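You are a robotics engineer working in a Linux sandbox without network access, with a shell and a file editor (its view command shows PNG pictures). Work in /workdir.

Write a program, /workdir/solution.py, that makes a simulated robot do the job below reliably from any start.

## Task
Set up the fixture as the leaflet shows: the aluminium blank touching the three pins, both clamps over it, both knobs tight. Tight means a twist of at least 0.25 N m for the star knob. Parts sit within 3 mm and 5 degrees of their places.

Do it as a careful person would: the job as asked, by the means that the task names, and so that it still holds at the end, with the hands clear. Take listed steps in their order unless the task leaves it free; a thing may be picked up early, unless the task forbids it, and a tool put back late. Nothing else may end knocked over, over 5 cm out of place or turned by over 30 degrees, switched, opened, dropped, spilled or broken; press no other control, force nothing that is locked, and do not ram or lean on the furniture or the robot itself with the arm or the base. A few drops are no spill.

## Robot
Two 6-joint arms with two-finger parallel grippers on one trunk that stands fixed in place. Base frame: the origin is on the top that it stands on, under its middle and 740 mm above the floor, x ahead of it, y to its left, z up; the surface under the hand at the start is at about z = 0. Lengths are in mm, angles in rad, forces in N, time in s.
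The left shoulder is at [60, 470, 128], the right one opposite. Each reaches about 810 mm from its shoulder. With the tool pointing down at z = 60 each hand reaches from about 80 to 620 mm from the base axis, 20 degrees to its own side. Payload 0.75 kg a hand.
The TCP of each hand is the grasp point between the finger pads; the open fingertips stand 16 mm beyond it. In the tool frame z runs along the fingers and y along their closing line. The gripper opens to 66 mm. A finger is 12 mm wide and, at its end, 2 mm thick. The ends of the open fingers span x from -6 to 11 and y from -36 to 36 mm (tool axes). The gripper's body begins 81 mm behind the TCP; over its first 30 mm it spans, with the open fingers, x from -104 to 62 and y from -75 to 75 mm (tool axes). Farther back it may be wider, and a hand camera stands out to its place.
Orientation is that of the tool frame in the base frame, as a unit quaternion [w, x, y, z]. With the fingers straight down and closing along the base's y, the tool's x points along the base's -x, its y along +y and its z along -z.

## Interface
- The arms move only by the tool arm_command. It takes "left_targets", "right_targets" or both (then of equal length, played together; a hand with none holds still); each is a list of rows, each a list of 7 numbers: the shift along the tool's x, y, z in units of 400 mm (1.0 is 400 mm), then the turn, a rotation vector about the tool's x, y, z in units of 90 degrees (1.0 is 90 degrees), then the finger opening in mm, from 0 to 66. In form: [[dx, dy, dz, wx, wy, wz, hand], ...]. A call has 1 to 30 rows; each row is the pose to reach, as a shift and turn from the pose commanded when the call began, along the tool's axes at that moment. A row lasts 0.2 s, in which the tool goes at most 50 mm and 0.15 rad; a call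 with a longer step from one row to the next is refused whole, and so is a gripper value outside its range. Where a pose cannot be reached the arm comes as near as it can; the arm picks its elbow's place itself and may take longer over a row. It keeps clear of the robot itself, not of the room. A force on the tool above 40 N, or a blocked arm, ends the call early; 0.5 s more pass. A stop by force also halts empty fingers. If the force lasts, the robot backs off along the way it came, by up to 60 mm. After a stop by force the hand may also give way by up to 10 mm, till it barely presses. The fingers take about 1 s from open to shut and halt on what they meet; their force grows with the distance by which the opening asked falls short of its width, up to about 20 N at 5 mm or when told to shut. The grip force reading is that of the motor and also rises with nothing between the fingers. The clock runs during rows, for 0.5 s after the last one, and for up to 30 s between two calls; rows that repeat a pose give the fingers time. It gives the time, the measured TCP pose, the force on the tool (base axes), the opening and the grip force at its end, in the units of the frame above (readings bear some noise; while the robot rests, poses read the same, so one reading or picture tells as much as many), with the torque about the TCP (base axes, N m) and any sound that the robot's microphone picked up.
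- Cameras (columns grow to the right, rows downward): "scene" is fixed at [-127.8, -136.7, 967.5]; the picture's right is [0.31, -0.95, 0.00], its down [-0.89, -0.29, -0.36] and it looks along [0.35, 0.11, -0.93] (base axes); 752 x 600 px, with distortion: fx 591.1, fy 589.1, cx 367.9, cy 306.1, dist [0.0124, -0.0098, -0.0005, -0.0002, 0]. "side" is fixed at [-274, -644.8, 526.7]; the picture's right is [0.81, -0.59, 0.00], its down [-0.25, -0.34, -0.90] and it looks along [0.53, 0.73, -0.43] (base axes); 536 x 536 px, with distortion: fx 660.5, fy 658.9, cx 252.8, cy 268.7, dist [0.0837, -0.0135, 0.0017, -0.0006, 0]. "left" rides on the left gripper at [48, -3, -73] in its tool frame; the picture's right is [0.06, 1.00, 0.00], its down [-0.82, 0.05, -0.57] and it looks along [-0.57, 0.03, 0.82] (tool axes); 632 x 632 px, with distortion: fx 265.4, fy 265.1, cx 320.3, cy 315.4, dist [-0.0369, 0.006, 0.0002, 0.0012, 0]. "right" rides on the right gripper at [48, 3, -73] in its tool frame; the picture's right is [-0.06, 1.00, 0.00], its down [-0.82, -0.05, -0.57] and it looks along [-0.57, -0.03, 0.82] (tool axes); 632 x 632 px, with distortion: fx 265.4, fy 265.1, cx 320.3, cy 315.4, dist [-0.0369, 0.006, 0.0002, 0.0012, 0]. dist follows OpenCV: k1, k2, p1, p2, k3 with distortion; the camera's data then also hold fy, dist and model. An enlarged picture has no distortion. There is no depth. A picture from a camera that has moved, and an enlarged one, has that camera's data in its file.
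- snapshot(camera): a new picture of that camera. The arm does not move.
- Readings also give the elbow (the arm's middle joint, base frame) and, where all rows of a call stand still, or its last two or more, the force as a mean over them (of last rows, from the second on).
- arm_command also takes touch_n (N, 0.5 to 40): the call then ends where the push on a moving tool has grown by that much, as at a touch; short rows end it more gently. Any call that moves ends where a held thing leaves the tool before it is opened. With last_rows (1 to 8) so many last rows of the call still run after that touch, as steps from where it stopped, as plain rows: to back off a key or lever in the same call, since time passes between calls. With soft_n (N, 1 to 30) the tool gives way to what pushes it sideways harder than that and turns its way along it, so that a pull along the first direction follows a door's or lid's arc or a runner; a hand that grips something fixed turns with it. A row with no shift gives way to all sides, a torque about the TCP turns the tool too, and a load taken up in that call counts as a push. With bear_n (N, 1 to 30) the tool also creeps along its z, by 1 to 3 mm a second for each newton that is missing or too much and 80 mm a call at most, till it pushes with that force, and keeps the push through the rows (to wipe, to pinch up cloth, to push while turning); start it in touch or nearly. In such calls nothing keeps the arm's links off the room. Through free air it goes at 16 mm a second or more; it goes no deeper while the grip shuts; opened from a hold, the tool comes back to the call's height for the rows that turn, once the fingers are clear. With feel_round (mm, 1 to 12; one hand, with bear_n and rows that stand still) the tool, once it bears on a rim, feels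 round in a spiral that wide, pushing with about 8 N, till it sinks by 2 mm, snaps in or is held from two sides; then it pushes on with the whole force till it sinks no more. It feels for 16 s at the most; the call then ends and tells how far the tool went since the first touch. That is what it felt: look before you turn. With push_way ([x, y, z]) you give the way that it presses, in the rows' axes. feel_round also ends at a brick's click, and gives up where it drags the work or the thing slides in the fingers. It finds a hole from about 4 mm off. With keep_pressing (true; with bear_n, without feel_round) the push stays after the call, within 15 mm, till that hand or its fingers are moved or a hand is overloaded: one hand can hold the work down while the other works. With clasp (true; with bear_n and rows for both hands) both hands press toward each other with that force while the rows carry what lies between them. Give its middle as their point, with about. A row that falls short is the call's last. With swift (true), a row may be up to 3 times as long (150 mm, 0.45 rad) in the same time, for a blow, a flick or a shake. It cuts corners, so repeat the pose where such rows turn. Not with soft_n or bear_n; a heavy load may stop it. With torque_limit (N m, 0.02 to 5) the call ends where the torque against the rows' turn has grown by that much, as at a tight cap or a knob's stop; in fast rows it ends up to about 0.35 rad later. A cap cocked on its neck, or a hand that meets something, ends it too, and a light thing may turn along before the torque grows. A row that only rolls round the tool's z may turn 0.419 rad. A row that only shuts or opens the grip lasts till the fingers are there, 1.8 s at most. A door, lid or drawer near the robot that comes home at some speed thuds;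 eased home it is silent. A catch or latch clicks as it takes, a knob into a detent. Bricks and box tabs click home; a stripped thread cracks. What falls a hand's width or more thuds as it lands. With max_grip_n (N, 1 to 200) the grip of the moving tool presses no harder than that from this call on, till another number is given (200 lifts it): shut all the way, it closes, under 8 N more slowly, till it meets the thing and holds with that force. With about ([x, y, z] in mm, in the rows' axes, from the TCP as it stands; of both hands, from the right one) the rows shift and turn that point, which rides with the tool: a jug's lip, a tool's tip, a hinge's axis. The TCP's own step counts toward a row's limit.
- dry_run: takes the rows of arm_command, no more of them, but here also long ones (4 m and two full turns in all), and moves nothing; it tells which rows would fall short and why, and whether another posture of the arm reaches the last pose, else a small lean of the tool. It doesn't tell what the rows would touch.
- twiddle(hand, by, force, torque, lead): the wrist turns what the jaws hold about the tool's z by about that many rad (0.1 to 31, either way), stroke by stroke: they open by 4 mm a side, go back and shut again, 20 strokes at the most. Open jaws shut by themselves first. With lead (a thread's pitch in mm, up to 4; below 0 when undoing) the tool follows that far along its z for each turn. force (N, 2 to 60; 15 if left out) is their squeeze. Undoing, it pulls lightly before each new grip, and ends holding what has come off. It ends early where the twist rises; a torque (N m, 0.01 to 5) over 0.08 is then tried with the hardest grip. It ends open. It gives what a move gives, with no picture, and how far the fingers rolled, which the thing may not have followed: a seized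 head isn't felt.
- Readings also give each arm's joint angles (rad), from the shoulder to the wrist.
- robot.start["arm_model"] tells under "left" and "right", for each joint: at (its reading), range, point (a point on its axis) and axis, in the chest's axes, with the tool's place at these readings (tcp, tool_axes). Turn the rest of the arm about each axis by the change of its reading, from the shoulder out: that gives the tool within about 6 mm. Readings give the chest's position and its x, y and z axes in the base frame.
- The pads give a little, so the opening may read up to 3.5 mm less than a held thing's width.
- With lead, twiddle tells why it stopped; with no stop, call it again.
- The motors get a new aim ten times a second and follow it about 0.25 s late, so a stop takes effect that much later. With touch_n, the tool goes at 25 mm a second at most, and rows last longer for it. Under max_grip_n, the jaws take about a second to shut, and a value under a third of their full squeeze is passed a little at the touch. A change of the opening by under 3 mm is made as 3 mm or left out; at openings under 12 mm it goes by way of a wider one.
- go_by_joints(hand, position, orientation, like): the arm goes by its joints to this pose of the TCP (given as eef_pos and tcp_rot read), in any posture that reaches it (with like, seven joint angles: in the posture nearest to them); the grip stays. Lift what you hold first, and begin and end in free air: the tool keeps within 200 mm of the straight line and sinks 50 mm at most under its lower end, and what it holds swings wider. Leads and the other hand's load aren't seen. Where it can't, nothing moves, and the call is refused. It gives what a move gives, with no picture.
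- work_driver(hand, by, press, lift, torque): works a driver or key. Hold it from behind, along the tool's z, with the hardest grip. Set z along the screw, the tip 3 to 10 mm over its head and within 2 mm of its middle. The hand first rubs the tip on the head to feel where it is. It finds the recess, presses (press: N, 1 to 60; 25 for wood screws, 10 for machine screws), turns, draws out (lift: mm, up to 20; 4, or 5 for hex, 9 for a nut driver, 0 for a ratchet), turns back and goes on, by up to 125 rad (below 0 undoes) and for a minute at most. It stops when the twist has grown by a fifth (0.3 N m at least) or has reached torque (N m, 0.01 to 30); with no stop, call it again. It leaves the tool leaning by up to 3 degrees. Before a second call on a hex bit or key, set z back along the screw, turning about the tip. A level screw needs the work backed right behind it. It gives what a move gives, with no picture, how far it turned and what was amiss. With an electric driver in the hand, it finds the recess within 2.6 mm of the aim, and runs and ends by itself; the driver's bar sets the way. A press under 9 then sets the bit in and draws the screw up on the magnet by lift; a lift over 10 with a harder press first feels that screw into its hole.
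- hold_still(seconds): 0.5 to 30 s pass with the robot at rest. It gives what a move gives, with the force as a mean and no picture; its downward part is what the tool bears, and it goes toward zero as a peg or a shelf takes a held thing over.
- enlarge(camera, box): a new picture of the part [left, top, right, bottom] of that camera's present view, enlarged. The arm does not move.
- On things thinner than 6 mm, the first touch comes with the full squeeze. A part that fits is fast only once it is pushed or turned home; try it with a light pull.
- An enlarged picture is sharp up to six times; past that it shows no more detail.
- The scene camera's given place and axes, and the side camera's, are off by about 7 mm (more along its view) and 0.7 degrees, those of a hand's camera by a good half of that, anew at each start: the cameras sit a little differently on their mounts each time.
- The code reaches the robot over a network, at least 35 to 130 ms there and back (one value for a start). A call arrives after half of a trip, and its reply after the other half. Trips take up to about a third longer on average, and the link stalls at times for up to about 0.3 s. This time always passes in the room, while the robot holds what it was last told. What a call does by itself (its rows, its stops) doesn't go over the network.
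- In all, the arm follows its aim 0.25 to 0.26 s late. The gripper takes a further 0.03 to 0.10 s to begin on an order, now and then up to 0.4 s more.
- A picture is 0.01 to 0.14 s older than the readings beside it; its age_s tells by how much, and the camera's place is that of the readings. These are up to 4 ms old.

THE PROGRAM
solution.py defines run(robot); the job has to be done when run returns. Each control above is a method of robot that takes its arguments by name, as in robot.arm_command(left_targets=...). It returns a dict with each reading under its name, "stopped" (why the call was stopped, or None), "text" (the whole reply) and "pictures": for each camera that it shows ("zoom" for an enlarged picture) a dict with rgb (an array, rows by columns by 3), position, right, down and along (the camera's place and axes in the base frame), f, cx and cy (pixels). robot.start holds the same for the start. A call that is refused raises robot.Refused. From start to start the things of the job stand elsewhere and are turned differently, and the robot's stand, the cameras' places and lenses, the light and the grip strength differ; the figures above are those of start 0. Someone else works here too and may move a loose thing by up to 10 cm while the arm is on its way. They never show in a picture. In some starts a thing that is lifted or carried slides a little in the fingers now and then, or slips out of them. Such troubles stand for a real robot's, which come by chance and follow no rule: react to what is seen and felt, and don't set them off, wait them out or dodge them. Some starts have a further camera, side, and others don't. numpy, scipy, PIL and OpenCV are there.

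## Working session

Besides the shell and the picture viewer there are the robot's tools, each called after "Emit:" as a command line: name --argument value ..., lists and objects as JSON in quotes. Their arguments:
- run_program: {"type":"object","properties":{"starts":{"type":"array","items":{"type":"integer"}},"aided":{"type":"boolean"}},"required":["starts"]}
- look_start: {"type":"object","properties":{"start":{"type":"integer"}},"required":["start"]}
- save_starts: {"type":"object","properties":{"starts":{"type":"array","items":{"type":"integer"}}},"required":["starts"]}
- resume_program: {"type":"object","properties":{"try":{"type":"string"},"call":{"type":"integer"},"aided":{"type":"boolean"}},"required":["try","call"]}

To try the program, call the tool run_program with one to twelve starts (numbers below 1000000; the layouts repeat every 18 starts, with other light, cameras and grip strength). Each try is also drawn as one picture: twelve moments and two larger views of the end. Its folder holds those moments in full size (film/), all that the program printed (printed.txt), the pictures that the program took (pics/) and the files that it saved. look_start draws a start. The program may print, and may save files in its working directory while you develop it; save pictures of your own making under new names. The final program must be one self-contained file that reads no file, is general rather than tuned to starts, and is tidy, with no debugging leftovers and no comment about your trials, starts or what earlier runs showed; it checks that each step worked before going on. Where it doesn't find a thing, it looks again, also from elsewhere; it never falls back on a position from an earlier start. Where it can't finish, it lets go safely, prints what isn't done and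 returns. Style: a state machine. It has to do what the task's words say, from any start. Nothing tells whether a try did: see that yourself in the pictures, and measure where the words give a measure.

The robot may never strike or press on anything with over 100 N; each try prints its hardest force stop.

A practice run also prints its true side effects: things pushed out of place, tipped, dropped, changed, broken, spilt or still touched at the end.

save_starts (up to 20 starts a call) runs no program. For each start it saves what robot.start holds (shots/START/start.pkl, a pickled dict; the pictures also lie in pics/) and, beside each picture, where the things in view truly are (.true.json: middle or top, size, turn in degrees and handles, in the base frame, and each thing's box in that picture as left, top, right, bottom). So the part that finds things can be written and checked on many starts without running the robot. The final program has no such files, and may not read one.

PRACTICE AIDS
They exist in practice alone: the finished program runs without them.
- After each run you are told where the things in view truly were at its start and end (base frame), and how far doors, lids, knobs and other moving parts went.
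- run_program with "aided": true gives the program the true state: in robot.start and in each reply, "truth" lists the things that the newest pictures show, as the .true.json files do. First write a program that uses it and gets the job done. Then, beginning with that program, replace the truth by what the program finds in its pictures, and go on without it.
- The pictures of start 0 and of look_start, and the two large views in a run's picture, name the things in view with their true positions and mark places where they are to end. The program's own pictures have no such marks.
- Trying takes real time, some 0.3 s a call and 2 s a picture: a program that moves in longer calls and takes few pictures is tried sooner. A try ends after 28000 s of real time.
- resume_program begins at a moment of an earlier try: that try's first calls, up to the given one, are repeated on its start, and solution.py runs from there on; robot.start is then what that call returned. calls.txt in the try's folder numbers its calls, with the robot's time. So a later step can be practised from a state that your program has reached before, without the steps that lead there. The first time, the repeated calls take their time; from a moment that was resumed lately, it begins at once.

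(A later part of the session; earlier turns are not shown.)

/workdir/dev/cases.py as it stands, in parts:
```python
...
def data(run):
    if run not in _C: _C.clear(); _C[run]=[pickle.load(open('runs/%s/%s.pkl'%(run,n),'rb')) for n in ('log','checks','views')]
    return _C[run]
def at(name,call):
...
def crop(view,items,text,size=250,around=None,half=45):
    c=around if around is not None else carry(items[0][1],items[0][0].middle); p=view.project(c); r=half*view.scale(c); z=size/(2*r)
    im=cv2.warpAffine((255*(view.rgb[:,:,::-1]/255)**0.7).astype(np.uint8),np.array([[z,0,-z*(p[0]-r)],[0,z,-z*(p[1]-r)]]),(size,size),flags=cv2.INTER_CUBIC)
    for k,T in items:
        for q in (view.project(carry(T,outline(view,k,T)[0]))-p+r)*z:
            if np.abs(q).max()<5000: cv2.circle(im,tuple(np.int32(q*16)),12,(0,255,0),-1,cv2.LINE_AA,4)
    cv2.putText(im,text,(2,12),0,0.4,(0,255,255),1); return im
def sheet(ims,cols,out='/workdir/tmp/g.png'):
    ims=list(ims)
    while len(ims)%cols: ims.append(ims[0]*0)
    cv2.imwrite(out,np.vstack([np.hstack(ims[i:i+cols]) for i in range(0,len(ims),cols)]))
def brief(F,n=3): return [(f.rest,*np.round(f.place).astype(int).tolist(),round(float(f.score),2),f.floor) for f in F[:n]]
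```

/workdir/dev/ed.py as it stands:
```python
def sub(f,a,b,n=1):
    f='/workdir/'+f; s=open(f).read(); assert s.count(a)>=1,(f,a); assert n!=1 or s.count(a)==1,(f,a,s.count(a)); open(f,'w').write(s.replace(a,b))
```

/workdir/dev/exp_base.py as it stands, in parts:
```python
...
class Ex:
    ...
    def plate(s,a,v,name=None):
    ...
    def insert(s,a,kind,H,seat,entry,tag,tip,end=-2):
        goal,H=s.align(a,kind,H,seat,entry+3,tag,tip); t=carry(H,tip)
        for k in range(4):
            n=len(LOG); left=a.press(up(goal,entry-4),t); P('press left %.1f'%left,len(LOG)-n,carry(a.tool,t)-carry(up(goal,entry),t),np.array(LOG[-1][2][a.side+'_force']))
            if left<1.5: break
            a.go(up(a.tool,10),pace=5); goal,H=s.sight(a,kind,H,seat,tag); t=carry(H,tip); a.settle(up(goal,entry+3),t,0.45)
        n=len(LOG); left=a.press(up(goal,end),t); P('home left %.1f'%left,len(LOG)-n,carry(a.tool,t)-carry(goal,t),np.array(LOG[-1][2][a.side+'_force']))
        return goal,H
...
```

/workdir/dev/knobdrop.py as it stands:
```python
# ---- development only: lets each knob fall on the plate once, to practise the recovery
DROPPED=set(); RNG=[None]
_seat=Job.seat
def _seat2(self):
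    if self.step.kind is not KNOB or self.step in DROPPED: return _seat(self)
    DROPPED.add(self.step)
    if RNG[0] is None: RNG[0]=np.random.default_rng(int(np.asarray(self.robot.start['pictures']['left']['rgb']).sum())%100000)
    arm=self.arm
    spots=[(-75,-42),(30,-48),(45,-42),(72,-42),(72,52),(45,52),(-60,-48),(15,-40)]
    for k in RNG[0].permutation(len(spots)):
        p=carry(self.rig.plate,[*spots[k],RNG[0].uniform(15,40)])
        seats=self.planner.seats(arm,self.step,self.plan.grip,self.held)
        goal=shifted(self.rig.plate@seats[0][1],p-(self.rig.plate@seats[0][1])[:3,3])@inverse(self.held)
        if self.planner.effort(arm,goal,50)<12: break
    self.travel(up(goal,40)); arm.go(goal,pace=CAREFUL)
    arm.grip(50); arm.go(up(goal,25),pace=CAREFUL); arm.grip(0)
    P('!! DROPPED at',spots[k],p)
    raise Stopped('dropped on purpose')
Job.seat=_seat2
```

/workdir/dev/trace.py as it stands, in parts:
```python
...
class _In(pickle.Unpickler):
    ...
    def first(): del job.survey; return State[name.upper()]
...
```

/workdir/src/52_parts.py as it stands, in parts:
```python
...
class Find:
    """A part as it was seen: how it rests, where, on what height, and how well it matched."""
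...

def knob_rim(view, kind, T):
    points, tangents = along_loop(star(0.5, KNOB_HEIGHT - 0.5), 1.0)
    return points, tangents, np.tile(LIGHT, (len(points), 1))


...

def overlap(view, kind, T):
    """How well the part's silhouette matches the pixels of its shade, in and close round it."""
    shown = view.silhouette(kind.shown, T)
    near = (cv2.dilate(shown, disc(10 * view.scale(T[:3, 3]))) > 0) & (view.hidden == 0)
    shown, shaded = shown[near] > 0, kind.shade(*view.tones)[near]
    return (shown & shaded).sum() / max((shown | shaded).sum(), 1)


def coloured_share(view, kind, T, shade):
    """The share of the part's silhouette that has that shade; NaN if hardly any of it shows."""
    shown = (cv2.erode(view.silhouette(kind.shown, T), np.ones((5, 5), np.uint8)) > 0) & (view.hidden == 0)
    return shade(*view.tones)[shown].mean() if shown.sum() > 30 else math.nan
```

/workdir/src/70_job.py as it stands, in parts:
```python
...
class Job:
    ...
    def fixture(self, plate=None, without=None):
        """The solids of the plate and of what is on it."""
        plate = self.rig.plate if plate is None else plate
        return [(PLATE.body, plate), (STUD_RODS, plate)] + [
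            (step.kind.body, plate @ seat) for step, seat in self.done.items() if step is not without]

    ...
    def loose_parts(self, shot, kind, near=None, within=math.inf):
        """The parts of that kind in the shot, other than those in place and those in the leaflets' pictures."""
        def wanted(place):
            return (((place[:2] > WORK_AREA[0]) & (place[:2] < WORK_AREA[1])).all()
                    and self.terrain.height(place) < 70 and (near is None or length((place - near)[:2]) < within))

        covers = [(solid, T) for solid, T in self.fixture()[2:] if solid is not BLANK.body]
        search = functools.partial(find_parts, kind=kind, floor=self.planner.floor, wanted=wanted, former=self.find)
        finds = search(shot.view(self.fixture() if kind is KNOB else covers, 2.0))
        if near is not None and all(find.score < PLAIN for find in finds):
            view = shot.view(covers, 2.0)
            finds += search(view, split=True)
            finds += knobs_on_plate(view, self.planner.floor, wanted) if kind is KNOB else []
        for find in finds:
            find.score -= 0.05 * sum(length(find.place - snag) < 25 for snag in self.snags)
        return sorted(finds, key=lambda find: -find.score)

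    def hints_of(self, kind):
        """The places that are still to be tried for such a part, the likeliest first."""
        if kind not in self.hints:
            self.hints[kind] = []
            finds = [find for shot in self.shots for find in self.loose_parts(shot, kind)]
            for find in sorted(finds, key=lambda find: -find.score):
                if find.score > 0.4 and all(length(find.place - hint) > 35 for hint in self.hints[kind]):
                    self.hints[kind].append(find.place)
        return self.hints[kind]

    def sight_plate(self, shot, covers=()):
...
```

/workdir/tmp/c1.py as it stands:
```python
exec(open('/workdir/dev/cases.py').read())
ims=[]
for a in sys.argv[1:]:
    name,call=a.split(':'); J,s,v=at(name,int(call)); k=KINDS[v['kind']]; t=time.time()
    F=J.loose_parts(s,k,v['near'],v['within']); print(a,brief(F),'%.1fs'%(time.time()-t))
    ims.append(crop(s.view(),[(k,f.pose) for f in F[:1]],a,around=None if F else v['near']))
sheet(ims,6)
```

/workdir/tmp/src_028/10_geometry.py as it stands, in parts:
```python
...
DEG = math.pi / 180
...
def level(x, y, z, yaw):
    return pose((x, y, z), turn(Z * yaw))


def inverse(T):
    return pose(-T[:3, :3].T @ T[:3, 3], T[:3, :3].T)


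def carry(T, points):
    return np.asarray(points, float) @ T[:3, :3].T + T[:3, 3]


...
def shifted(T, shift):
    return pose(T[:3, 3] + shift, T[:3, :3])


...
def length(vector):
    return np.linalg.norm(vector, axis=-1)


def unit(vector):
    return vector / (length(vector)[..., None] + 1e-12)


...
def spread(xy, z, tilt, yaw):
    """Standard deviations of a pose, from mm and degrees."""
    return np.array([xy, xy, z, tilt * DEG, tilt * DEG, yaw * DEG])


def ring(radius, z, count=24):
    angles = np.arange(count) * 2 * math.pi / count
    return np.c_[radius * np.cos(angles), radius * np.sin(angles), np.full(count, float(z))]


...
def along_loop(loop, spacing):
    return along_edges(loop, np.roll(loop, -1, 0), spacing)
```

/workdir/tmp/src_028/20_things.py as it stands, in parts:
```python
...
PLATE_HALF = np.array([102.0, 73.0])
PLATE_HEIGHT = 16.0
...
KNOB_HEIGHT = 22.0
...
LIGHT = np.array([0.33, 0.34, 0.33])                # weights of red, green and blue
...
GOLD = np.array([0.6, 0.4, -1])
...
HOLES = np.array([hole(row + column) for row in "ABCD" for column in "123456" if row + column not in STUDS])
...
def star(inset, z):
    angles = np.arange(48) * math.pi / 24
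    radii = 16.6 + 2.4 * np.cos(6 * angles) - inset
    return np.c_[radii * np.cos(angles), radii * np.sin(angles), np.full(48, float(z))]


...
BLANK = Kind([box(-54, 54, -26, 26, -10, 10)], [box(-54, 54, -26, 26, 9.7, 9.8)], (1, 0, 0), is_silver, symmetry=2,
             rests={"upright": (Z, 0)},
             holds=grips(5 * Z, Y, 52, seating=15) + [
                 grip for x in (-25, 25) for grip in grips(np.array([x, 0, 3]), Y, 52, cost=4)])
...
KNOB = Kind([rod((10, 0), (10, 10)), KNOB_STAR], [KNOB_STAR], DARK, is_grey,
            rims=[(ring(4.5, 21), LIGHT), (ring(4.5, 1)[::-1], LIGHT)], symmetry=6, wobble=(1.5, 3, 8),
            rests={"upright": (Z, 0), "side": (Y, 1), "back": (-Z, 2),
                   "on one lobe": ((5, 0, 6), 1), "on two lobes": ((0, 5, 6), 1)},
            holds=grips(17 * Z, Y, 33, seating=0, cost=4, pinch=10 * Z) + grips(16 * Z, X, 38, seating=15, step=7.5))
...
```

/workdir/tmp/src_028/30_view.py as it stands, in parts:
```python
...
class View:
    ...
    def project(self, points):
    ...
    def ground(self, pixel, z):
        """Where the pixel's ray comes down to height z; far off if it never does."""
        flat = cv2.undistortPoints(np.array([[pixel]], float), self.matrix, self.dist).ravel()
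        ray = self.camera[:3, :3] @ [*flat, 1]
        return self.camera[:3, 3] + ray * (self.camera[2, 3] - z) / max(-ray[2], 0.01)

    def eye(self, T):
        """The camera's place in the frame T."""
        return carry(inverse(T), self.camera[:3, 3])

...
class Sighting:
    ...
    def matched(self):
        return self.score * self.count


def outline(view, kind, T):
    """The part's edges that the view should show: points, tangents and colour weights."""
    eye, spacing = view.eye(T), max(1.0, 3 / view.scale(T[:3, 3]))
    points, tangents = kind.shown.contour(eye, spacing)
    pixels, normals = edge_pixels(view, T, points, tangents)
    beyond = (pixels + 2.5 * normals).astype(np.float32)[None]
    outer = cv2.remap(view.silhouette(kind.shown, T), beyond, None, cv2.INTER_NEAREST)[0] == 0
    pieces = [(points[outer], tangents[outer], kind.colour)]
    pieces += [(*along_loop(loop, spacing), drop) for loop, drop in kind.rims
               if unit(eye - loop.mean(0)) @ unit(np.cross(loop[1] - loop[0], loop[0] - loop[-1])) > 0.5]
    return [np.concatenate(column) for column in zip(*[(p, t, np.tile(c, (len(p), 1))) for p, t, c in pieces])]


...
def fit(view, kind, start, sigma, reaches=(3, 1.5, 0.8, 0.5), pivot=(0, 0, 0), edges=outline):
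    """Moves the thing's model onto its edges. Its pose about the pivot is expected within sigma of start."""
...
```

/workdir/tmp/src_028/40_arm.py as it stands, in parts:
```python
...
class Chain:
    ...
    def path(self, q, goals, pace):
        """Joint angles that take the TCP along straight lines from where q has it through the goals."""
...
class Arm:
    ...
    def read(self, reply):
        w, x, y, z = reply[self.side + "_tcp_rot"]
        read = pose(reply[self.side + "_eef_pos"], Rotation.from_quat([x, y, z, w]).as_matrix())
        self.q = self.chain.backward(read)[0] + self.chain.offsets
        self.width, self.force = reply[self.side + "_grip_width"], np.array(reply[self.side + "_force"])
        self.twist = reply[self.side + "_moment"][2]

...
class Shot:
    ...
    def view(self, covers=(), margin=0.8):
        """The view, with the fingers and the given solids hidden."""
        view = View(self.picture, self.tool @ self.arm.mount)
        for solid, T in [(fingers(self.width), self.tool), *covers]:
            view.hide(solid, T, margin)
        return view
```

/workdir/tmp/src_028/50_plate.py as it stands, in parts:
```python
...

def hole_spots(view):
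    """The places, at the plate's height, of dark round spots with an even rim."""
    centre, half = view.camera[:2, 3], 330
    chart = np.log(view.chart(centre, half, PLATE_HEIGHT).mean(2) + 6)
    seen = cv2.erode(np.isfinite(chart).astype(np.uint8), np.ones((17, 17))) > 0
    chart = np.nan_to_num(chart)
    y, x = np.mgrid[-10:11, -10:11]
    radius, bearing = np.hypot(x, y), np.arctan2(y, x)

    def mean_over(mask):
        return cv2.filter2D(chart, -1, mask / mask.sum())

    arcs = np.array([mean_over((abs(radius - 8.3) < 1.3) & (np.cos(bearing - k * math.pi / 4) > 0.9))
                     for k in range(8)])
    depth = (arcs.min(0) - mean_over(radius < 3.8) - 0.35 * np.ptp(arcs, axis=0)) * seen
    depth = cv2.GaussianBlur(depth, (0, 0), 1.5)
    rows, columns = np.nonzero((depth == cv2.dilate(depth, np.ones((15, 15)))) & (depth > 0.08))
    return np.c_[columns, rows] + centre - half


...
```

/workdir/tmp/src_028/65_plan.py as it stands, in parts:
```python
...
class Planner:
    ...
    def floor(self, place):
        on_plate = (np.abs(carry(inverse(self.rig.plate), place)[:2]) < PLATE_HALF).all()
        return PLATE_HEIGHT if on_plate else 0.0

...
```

View /workdir/tmp/g.png

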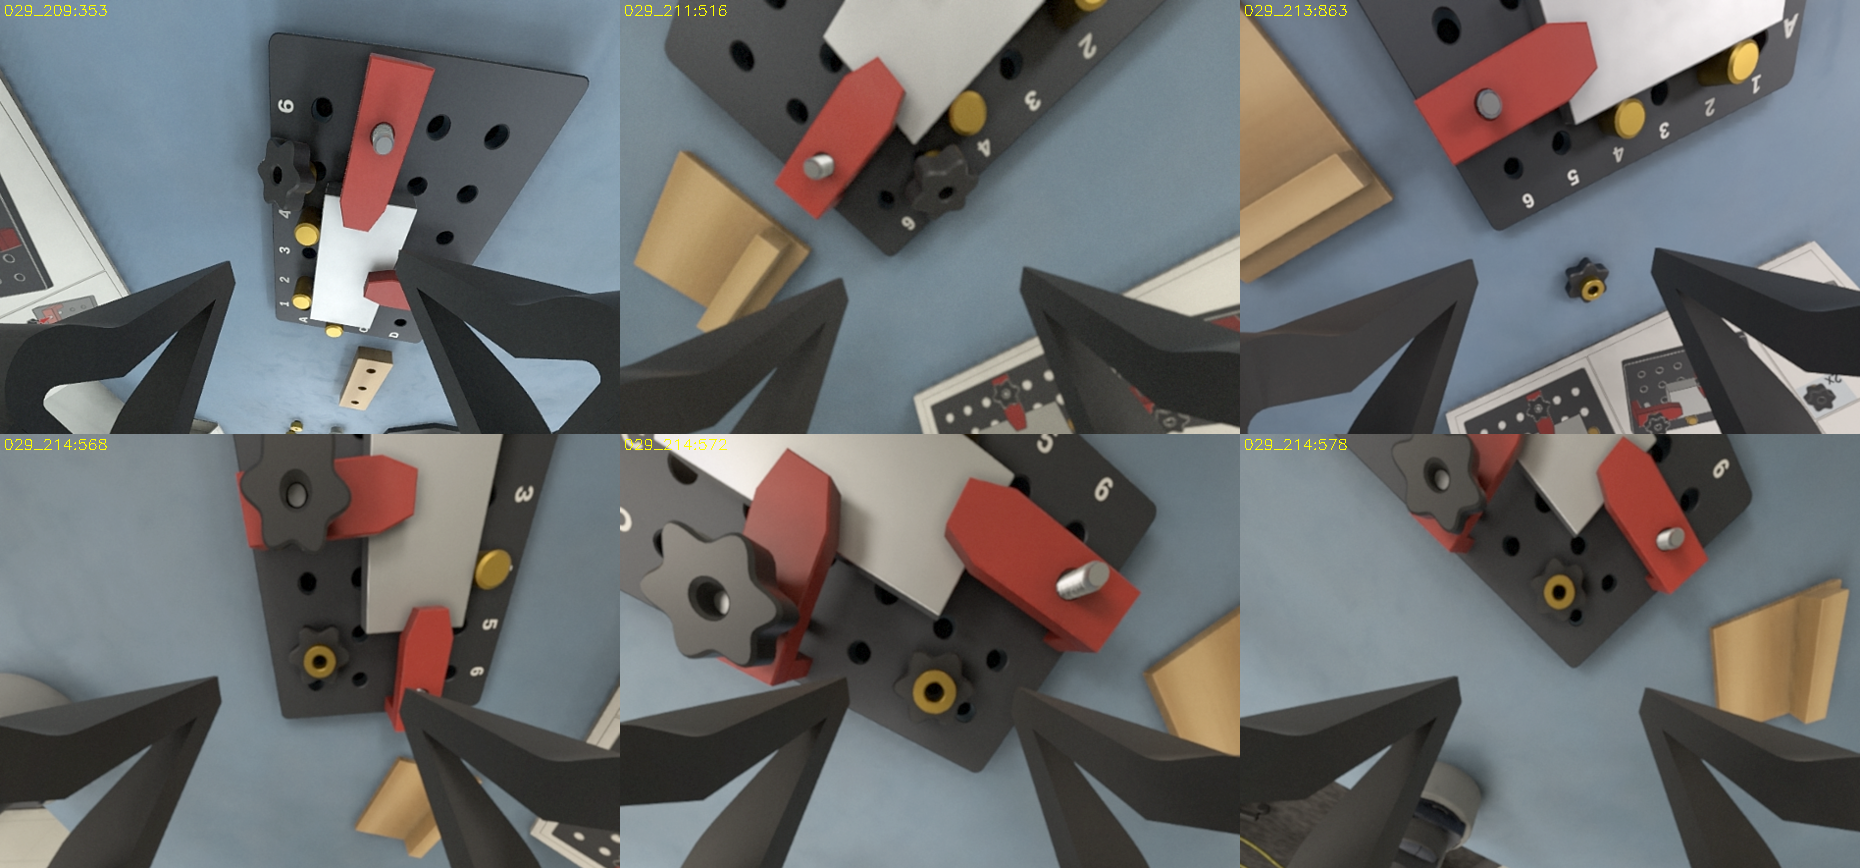

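```bash
cd /workdir && python3 - <<'E'
import re
s=open('src/52_parts.py').read()
a=s.index('def knob_rim'); b=s.index('def overlap(')
s=s[:a]+'''def knob_face(view, kind, T):
    """The edges of the knob's upper face, which is lighter than its flanks."""
    loops = [(star(0.5, 21.5), LIGHT)] if T[2, 2] > 0 else [(star(0.5, 10.5)[::-1], LIGHT), (ring(10, 0)[::-1], GOLD)]
    return joined([(*along_loop(loop, 1.0), colour) for loop, colour in loops])


def knobs_on_plate(view, floor, wanted):
    """Knobs on the plate, whose shade they share. Any dark spot is tried as the bore of one."""
    stances = [(rest, level(0, 0, PLATE_HEIGHT, yaw * DEG) @ stance) for rest, stance in KNOB.rests.items()
               for yaw in (range(0, 60, 15) if abs(stance[2, 2]) > 0.999 else range(0, 360, 20)) if rest != "side"]
    finds = []
    for spot in np.pad(hole_spots(view), ((0, 0), (0, 1)), constant_values=PLATE_HEIGHT):
        sightings = []
        for rest, T in stances:
            mouth = carry(T, KNOB_HEIGHT * Z * (T[2, 2] > 0))
            T = shifted(T, view.ground(view.project(spot), mouth[2]) - mouth)
            if floor(T[:3, 3]) == PLATE_HEIGHT and wanted(T[:3, 3]):
                sightings.append((rest, fit(view, KNOB, T, spread(1.5, 1, 2, 8), (2, 1, 0.5), KNOB.middle, knob_face)))
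        for rest, seen in sorted(sightings, key=lambda pair: -pair[1].matched())[:1]:
            finds.append(Find(KNOB, rest, seen.pose, PLATE_HEIGHT, seen.matched() / 70))
    return finds


'''+s[b:]
open('src/52_parts.py','w').write(s)
import sys
sys.path.insert(0,'dev')
from ed import sub
sub('src/30_view.py','''    return [np.concatenate(column) for column in zip(*[(p, t, np.tile(c, (len(p), 1))) for p, t, c in pieces])]
''','''    return joined(pieces)


def joined(pieces):
    return [np.concatenate(column) for column in zip(*[(p, t, np.tile(c, (len(p), 1))) for p, t, c in pieces])]
''')
E
python3 tmp/c1.py 029_209:353 029_211:516 029_214:568 029_214:572 029_214:578 029_211:382 029_211:386 029_214:422 029_213:673 029_213:678 024_10:644 029_213:863
```

```text
029_209:353 [('on two lobes', 359, 1, 35, 0.73, 16.0), ('on two lobes', 270, 99, 35, 0.61, 16.0), ('on one lobe', 359, 3, 35, 0.48, 16.0)] 2.6s
029_211:516 [('on one lobe', 355, -93, 35, 0.71, 16.0), ('upright', 350, -29, 31, 0.31, 16.0), ('upright', 346, -109, 32, 0.23, 16.0)] 2.6s
029_214:568 [('back', 248, 42, 22, 1.39, 16.0), ('on two lobes', 338, 48, 35, 0.4, 16.0), ('on two lobes', 247, 60, 35, 0.29, 16.0)] 1.8s
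029_214:572 [('back', 249, 41, 22, 0.94, 16.0), ('back', 261, 35, 22, 0.3, 16.0), ('on one lobe', 266, 75, 35, 0.21, 16.0)] 1.4s
029_214:578 [('back', 248, 42, 22, 0.94, 16.0), ('on one lobe', 329, 23, 54, 0.47, 35.0), ('on one lobe', 257, 34, 35, 0.42, 16.0)] 2.1s
029_211:382 [('back', 252, -92, 22, 1.3, 16.0), ('side', 342, -31, 32, 0.47, 16.0), ('on two lobes', 255, -5, 54, 0.41, 35.0)] 2.8s
029_211:386 [('upright', 252, -94, 33, 1.34, 16.0), ('on one lobe', 247, -93, 54, 0.53, 35.0), ('on two lobes', 261, -71, 35, 0.3, 16.0)] 1.6s
029_214:422 [('upright', 343, 23, 33, 1.27, 16.0), ('on two lobes', 342, 20, 35, 0.63, 16.0), ('side', 341, 60, 52, 0.24, 35.0)] 2.3s
029_213:673 [('upright', 245, 30, 32, 0.69, 16.0), ('upright', 241, 103, 32, 0.38, 16.0), ('back', 243, 17, 22, 0.33, 16.0)] 1.6s
029_213:678 [('upright', 245, 31, 32, 0.63, 16.0), ('upright', 244, 29, 32, 0.63, 16.0), ('on one lobe', 258, 18, 35, 0.37, 16.0)] 1.6s
024_10:644 [('upright', 284, -7, 32, 0.87, 16.0), ('upright', 282, -11, 51, 0.51, 35.0), ('side', 284, -49, 33, 0.43, 16.0)] 2.2s
029_213:863 [('on two lobes', 275, -27, 35, 0.38, 16.0), ('on two lobes', 325, -6, 35, 0.14, 16.0), ('on two lobes', 325, -31, 35, 0.11, 16.0)] 1.1s
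```

```bash
cd /workdir && python3 - <<'E'
s=open('src/52_parts.py').read()
a=s.index('def knobs_on_plate'); b=s.index('def overlap(')
s=s[:a]+'''def knobs_on_plate(view, floor, wanted):
    """Knobs on the plate, whose shade they share. Any dark spot is tried as the bore of one."""
    def around(spot, rest, yaw):
        T = level(0, 0, PLATE_HEIGHT, yaw * DEG) @ KNOB.rests[rest]
        mouth = carry(T, KNOB_HEIGHT * Z * (rest != "back"))
        return shifted(T, view.ground(view.project(np.r_[spot, PLATE_HEIGHT]), mouth[2]) - mouth)

    finds = []
    for spot in hole_spots(view):
        T = around(spot, "back", 0)
        if floor(T[:3, 3]) == PLATE_HEIGHT and wanted(T[:3, 3]):
            hub_up = coloured_share(view, KNOB, T, is_gold) > 0.15
            sightings = [(rest, fit(view, KNOB, around(spot, rest, yaw), spread(1.5, 1, 2, 8), (2, 1, 0.5),
                                    KNOB.middle, knob_face))
                         for rest in (["back"] if hub_up else ["upright", "on one lobe", "on two lobes"])
                         for yaw in range(0, 360 if "lobe" in rest else 60, 15)]
            rest, seen = max(sightings, key=lambda pair: pair[1].matched())
            finds.append(Find(KNOB, rest, seen.pose, PLATE_HEIGHT, seen.matched() / 70))
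    return finds


'''+s[b:]
open('src/52_parts.py','w').write(s)
E
python3 tmp/c1.py 029_209:353 029_211:516 029_214:568 029_214:572 029_214:578 029_211:382 029_211:386 029_214:422 029_213:673 029_213:678 024_10:644 029_213:863
cat > tmp/k2.py <<'E'
exec(open('/workdir/dev/cases.py').read())
out=[]
for run in sorted(glob.glob('runs/028_start*'))+sorted(glob.glob('runs/026_start7*')):
    run=run.split('/')[1]; L,C,V=data(run)
    calls=[i for i in range(len(L)) if L[i][0]=='snapshot']
    calls=[v['call'] for v in V if v['kind']=='knob' and v['near'] is not None]+calls[-1:]
    for call in calls:
        J,s,v=at(run,call)
        covers=[(solid, T) for solid, T in J.fixture()[2:] if solid is not BLANK.body]
        out+=[(round(f.score,2),f.rest,run,call) for f in knobs_on_plate(s.view(covers,2.0),J.planner.floor,lambda p:True)]
out.sort(reverse=True); print(len(out),out[:8])
E
cp tmp/g.png tmp/g2.png; python3 tmp/k2.py
```

```text
029_209:353 [('on two lobes', 359, 1, 35, 0.7, 16.0), ('on two lobes', 270, 99, 35, 0.61, 16.0), ('on one lobe', 359, 3, 35, 0.48, 16.0)] 2.4s
029_211:516 [('on one lobe', 355, -93, 35, 0.71, 16.0), ('upright', 350, -29, 31, 0.31, 16.0), ('upright', 346, -109, 32, 0.23, 16.0)] 2.5s
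029_214:568 [('back', 248, 42, 22, 1.39, 16.0), ('on two lobes', 338, 48, 35, 0.4, 16.0), ('on two lobes', 246, 60, 35, 0.29, 16.0)] 1.5s
029_214:572 [('back', 249, 41, 22, 0.94, 16.0), ('back', 261, 35, 22, 0.3, 16.0), ('on one lobe', 266, 75, 35, 0.21, 16.0)] 1.0s
029_214:578 [('back', 248, 42, 22, 0.94, 16.0), ('on one lobe', 329, 23, 54, 0.47, 35.0), ('back', 262, 31, 22, 0.25, 16.0)] 1.6s
029_211:382 [('on one lobe', 251, -92, 35, 0.71, 16.0), ('side', 342, -31, 32, 0.47, 16.0), ('on two lobes', 255, -5, 54, 0.41, 35.0)] 2.7s
029_211:386 [('upright', 252, -94, 33, 1.34, 16.0), ('on one lobe', 247, -93, 54, 0.53, 35.0), ('on one lobe', 255, -74, 34, 0.31, 16.0)] 1.7s
029_214:422 [('upright', 343, 23, 33, 1.27, 16.0), ('on two lobes', 342, 20, 35, 0.63, 16.0), ('side', 341, 60, 52, 0.24, 35.0)] 2.2s
029_213:673 [('upright', 245, 30, 32, 0.69, 16.0), ('upright', 241, 103, 32, 0.38, 16.0), ('on one lobe', 261, 104, 35, 0.34, 16.0)] 1.6s
029_213:678 [('upright', 245, 31, 32, 0.63, 16.0), ('upright', 244, 29, 32, 0.63, 16.0), ('upright', 259, 21, 32, 0.36, 16.0)] 1.8s
024_10:644 [('upright', 284, -7, 32, 0.87, 16.0), ('upright', 282, -11, 51, 0.51, 35.0), ('side', 284, -49, 33, 0.43, 16.0)] 2.2s
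029_213:863 [('on two lobes', 275, -27, 35, 0.38, 16.0), ('on two lobes', 325, -6, 35, 0.14, 16.0), ('on one lobe', 327, -30, 35, 0.11, 16.0)] 1.1s
161 [(0.77, 'on two lobes', '026_start76', 504), (0.73, 'on one lobe', '026_start76', 504), (0.71, 'on one lobe', '026_start74', 420), (0.66, 'on one lobe', '026_start76', 504), (0.56, 'on one lobe', '028_start208', 368), (0.53, 'on one lobe', '028_start208', 364), (0.51, 'on one lobe', '028_start201', 420), (0.51, 'on one lobe', '026_start75', 390)]
```

View /workdir/tmp/g2.png

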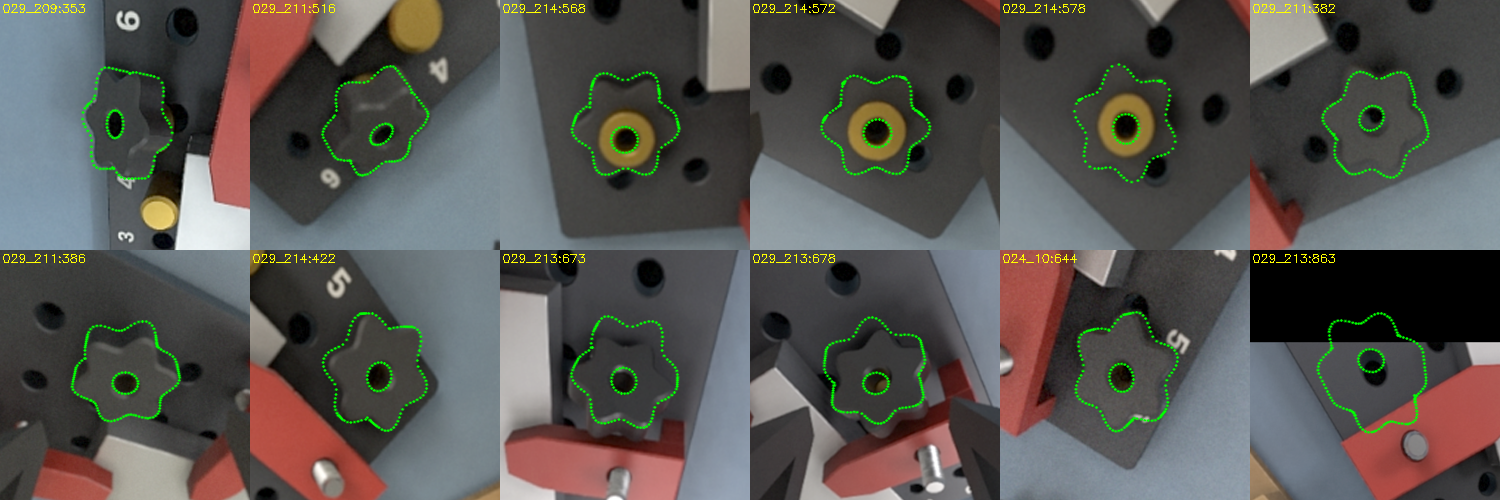

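```bash
cd /workdir && python3 - <<'E'
import sys
sys.path.insert(0,'dev')
from ed import sub
sub('src/52_parts.py','''def knobs_on_plate(view, floor, wanted):
    """Knobs on the plate, whose shade they share. Any dark spot is tried as the bore of one."""''','''def knobs_on_plate(view, plate, wanted):
    """Knobs on the plate, whose shade they share. Any dark spot where it has no hole is tried as the bore of one."""''')
sub('src/52_parts.py','''        if floor(T[:3, 3]) == PLATE_HEIGHT and wanted(T[:3, 3]):''','''        if on_plate(plate, T[:3, 3]) and wanted(T[:3, 3]) and length(carry(plate, HOLES)[:, :2] - spot).min() > 6:''')
sub('src/52_parts.py','''spread(1.5, 1, 2, 8), (2, 1, 0.5),''','''spread(1.5, 3, 2, 8), (2, 1, 0.5),''')
sub('src/70_job.py','knobs_on_plate(view, self.planner.floor, wanted)','knobs_on_plate(view, self.rig.plate, wanted)')
sub('src/65_plan.py','''        on_plate = (np.abs(carry(inverse(self.rig.plate), place)[:2]) < PLATE_HALF).all()
        return PLATE_HEIGHT if on_plate else 0.0''','''        return PLATE_HEIGHT if on_plate(self.rig.plate, place) else 0.0''')
sub('src/50_plate.py','''def hole_spots(view):''','''def on_plate(plate, place):
    return (np.abs(carry(inverse(plate), place)[:2]) < PLATE_HALF).all()


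def hole_spots(view):''')
E
sed -i 's/J.planner.floor,lambda/J.rig.plate,lambda/' tmp/k2.py
python3 tmp/c1.py 029_209:353 029_211:516 029_214:568 029_214:572 029_214:578 029_211:382 029_211:386 029_214:422 029_213:673 029_213:678 024_10:644 029_213:863 | cut -c1-110;  python3 tmp/k2.py
```

```text
029_209:353 [('on two lobes', 359, 1, 35, 0.7, 16.0), ('on two lobes', 270, 99, 35, 0.61, 16.0), ('on one lobe
029_211:516 [('on one lobe', 355, -92, 37, 0.66, 16.0), ('upright', 350, -29, 31, 0.31, 16.0), ('upright', 346
029_214:568 [('back', 248, 42, 18, 1.44, 16.0), ('on two lobes', 338, 48, 35, 0.4, 16.0), ('on two lobes', 246
029_214:572 [('back', 249, 41, 14, 1.47, 16.0), ('back', 261, 35, 22, 0.3, 16.0)] 0.2s
029_214:578 [('back', 248, 42, 10, 1.32, 16.0), ('on one lobe', 329, 23, 54, 0.47, 35.0), ('back', 262, 31, 23
029_211:382 [('side', 342, -31, 32, 0.47, 16.0), ('on two lobes', 255, -5, 54, 0.41, 35.0), ('on one lobe', 26
029_211:386 [('upright', 252, -94, 34, 1.39, 16.0), ('on one lobe', 247, -93, 54, 0.53, 35.0)] 0.9s
029_214:422 [('upright', 342, 24, 35, 1.34, 16.0), ('on two lobes', 342, 20, 35, 0.63, 16.0), ('side', 341, 60
029_213:673 [('upright', 245, 30, 31, 0.67, 16.0), ('upright', 241, 103, 32, 0.38, 16.0), ('on two lobes', 246
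029_213:678 [('upright', 245, 31, 32, 0.63, 16.0), ('upright', 244, 30, 32, 0.61, 16.0), ('on one lobe', 239, 
024_10:644 [('upright', 284, -8, 33, 0.86, 16.0), ('upright', 282, -11, 51, 0.51, 35.0), ('side', 284, -49, 33
029_213:863 [('on two lobes', 275, -27, 35, 0.38, 16.0)] 0.7s
1 [(0.79, 'on two lobes', '026_start76', 504)]
```

```bash
cd /workdir && sed -i 's/spread(1.5, 3, 2, 8), (2, 1, 0.5),/spread(1.5, 1, 2, 8), (2, 1, 0.5),/' src/52_parts.py && cat > tmp/k3.py <<'E'
exec(open('/workdir/dev/cases.py').read())
ims=[]
for a in sys.argv[1:]:
    name,call=a.split(':'); J,s,v=at(name,int(call))
    covers=[(solid, T) for solid, T in J.fixture()[2:] if solid is not BLANK.body]
    F=sorted(knobs_on_plate(s.view(covers,2.0),J.rig.plate,lambda p:True),key=lambda f:-f.score); print(a,brief(F))
    ims.append(crop(s.view(),[(KNOB,F[0].pose)],a,size=450,half=70))
sheet(ims,3)
E
python3 tmp/k3.py 026_76:504 029_214:568 029_209:353
```

```text
026_76:504 [('on two lobes', 326, -66, 35, 0.77, 16.0)]
029_214:568 [('back', 248, 42, 22, 1.39, 16.0), ('on two lobes', 246, 60, 35, 0.29, 16.0)]
029_209:353 [('on two lobes', 359, 1, 35, 0.7, 16.0)]
```

View /workdir/tmp/g.png

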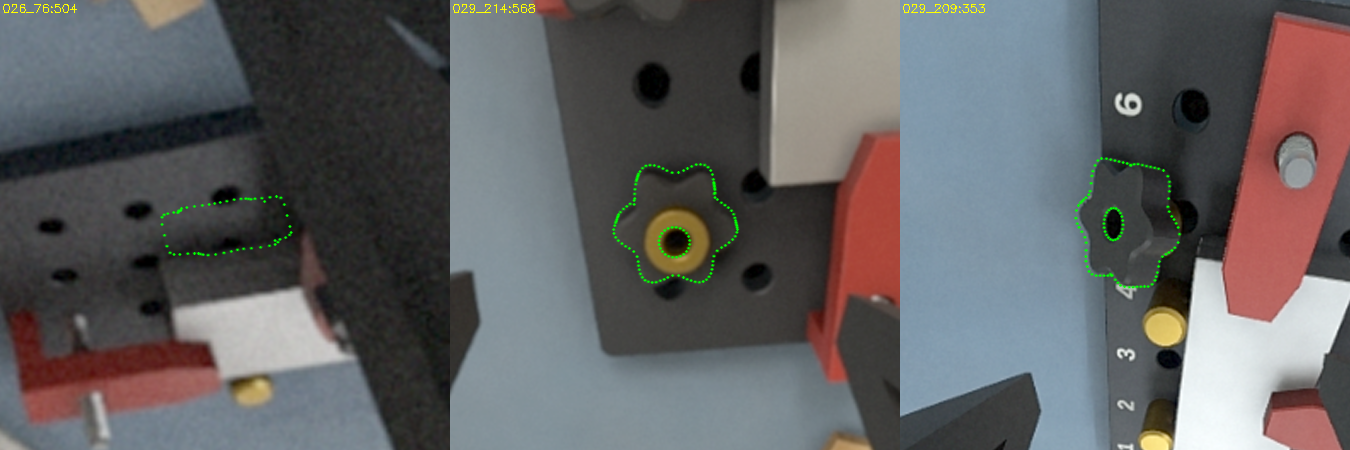

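```bash
cd /workdir && python3 - <<'E'
s=open('src/52_parts.py').read()
a=s.index('def knobs_on_plate'); b=s.index('def overlap(')
s=s[:a]+'''def knob_on_plate(view, plate, wanted):
    """The likeliest knob on the plate, whose shade it shares. Any dark spot but a hole is tried as its bore."""
    def around(spot, rest, yaw):
        T = level(0, 0, PLATE_HEIGHT, yaw * DEG) @ KNOB.rests[rest]
        mouth = carry(T, KNOB_HEIGHT * Z * (rest != "back"))
        return shifted(T, view.ground(view.project(np.r_[spot, PLATE_HEIGHT]), mouth[2]) - mouth)

    finds = []
    for spot in hole_spots(view):
        T = around(spot, "back", 0)
        if on_plate(plate, T[:3, 3]) and wanted(T[:3, 3]) and length(carry(plate, HOLES)[:, :2] - spot).min() > 4:
            hub_up = coloured_share(view, KNOB, T, is_gold) > 0.15
            for rest in ["back"] if hub_up else ["upright", "on one lobe", "on two lobes"]:
                starts = [around(spot, rest, yaw) for yaw in range(0, 360 if "lobe" in rest else 60, 15)]
                sightings = [fit(view, KNOB, start, spread(1.5, 1, 2, 8), (2, 1, 0.5), KNOB.middle, knob_face)
                             for start in starts if abs(unit(view.eye(start))[2]) > 0.5]
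                finds += [Find(KNOB, rest, seen.pose, PLATE_HEIGHT, seen.matched() / 70) for seen in sightings]
    return sorted(finds, key=lambda find: -find.score)[:1]


'''+s[b:]
open('src/52_parts.py','w').write(s)
E
sed -i 's/knobs_on_plate/knob_on_plate/' src/70_job.py tmp/k2.py tmp/k3.py
python3 tmp/c1.py 029_209:353 029_211:516 029_214:568 029_214:572 029_214:578 029_211:382 029_211:386 029_214:422 029_213:673 029_213:678 024_10:644 029_213:863 | cut -c1-110;  python3 tmp/k2.py
```

```text
029_209:353 [('on two lobes', 359, 1, 35, 0.7, 16.0), ('on two lobes', 270, 99, 35, 0.61, 16.0), ('on one lobe
029_211:516 [('on one lobe', 355, -93, 35, 0.71, 16.0), ('upright', 350, -29, 31, 0.31, 16.0), ('upright', 346
029_214:568 [('back', 248, 42, 22, 1.39, 16.0), ('on two lobes', 338, 48, 35, 0.4, 16.0)] 0.7s
029_214:572 [('back', 249, 41, 22, 0.94, 16.0)] 0.3s
029_214:578 [('back', 248, 42, 22, 0.94, 16.0), ('on one lobe', 329, 23, 54, 0.47, 35.0)] 0.9s
029_211:382 [('side', 342, -31, 32, 0.47, 16.0), ('on two lobes', 255, -5, 54, 0.41, 35.0), ('on one lobe', 26
029_211:386 [('upright', 252, -94, 33, 1.34, 16.0), ('on one lobe', 247, -93, 54, 0.53, 35.0)] 0.9s
029_214:422 [('upright', 343, 23, 33, 1.27, 16.0), ('on two lobes', 342, 20, 35, 0.63, 16.0), ('side', 341, 60
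029_213:673 [('upright', 245, 30, 32, 0.69, 16.0), ('upright', 241, 103, 32, 0.38, 16.0)] 0.9s
029_213:678 [('upright', 245, 31, 32, 0.63, 16.0), ('upright', 244, 29, 32, 0.63, 16.0)] 1.1s
024_10:644 [('upright', 284, -7, 32, 0.87, 16.0), ('upright', 282, -11, 51, 0.51, 35.0), ('side', 284, -49, 33
029_213:863 [('on two lobes', 275, -27, 35, 0.38, 16.0)] 0.7s
2 [(0.43, 'on two lobes', '026_start76', 504), (0.39, 'on two lobes', '026_start75', 510)]
```

```bash
cd /workdir && python3 - <<'E'
import sys
sys.path.insert(0,'dev')
from ed import sub
sub('src/70_job.py','''        """The places that are still to be tried for such a part, the likeliest first."""''','''        """The places that are still to be tried for such a part, the likeliest first and the plate last."""''')
sub('src/70_job.py','''                    self.hints[kind].append(find.place)
        return''','''                    self.hints[kind].append(find.place)
            self.hints[kind].append(self.rig.plate[:3, 3].copy())
        return''')
E
dev/build.sh dev/trace.py dev/knobdrop.py
```

```text
(no output)
```

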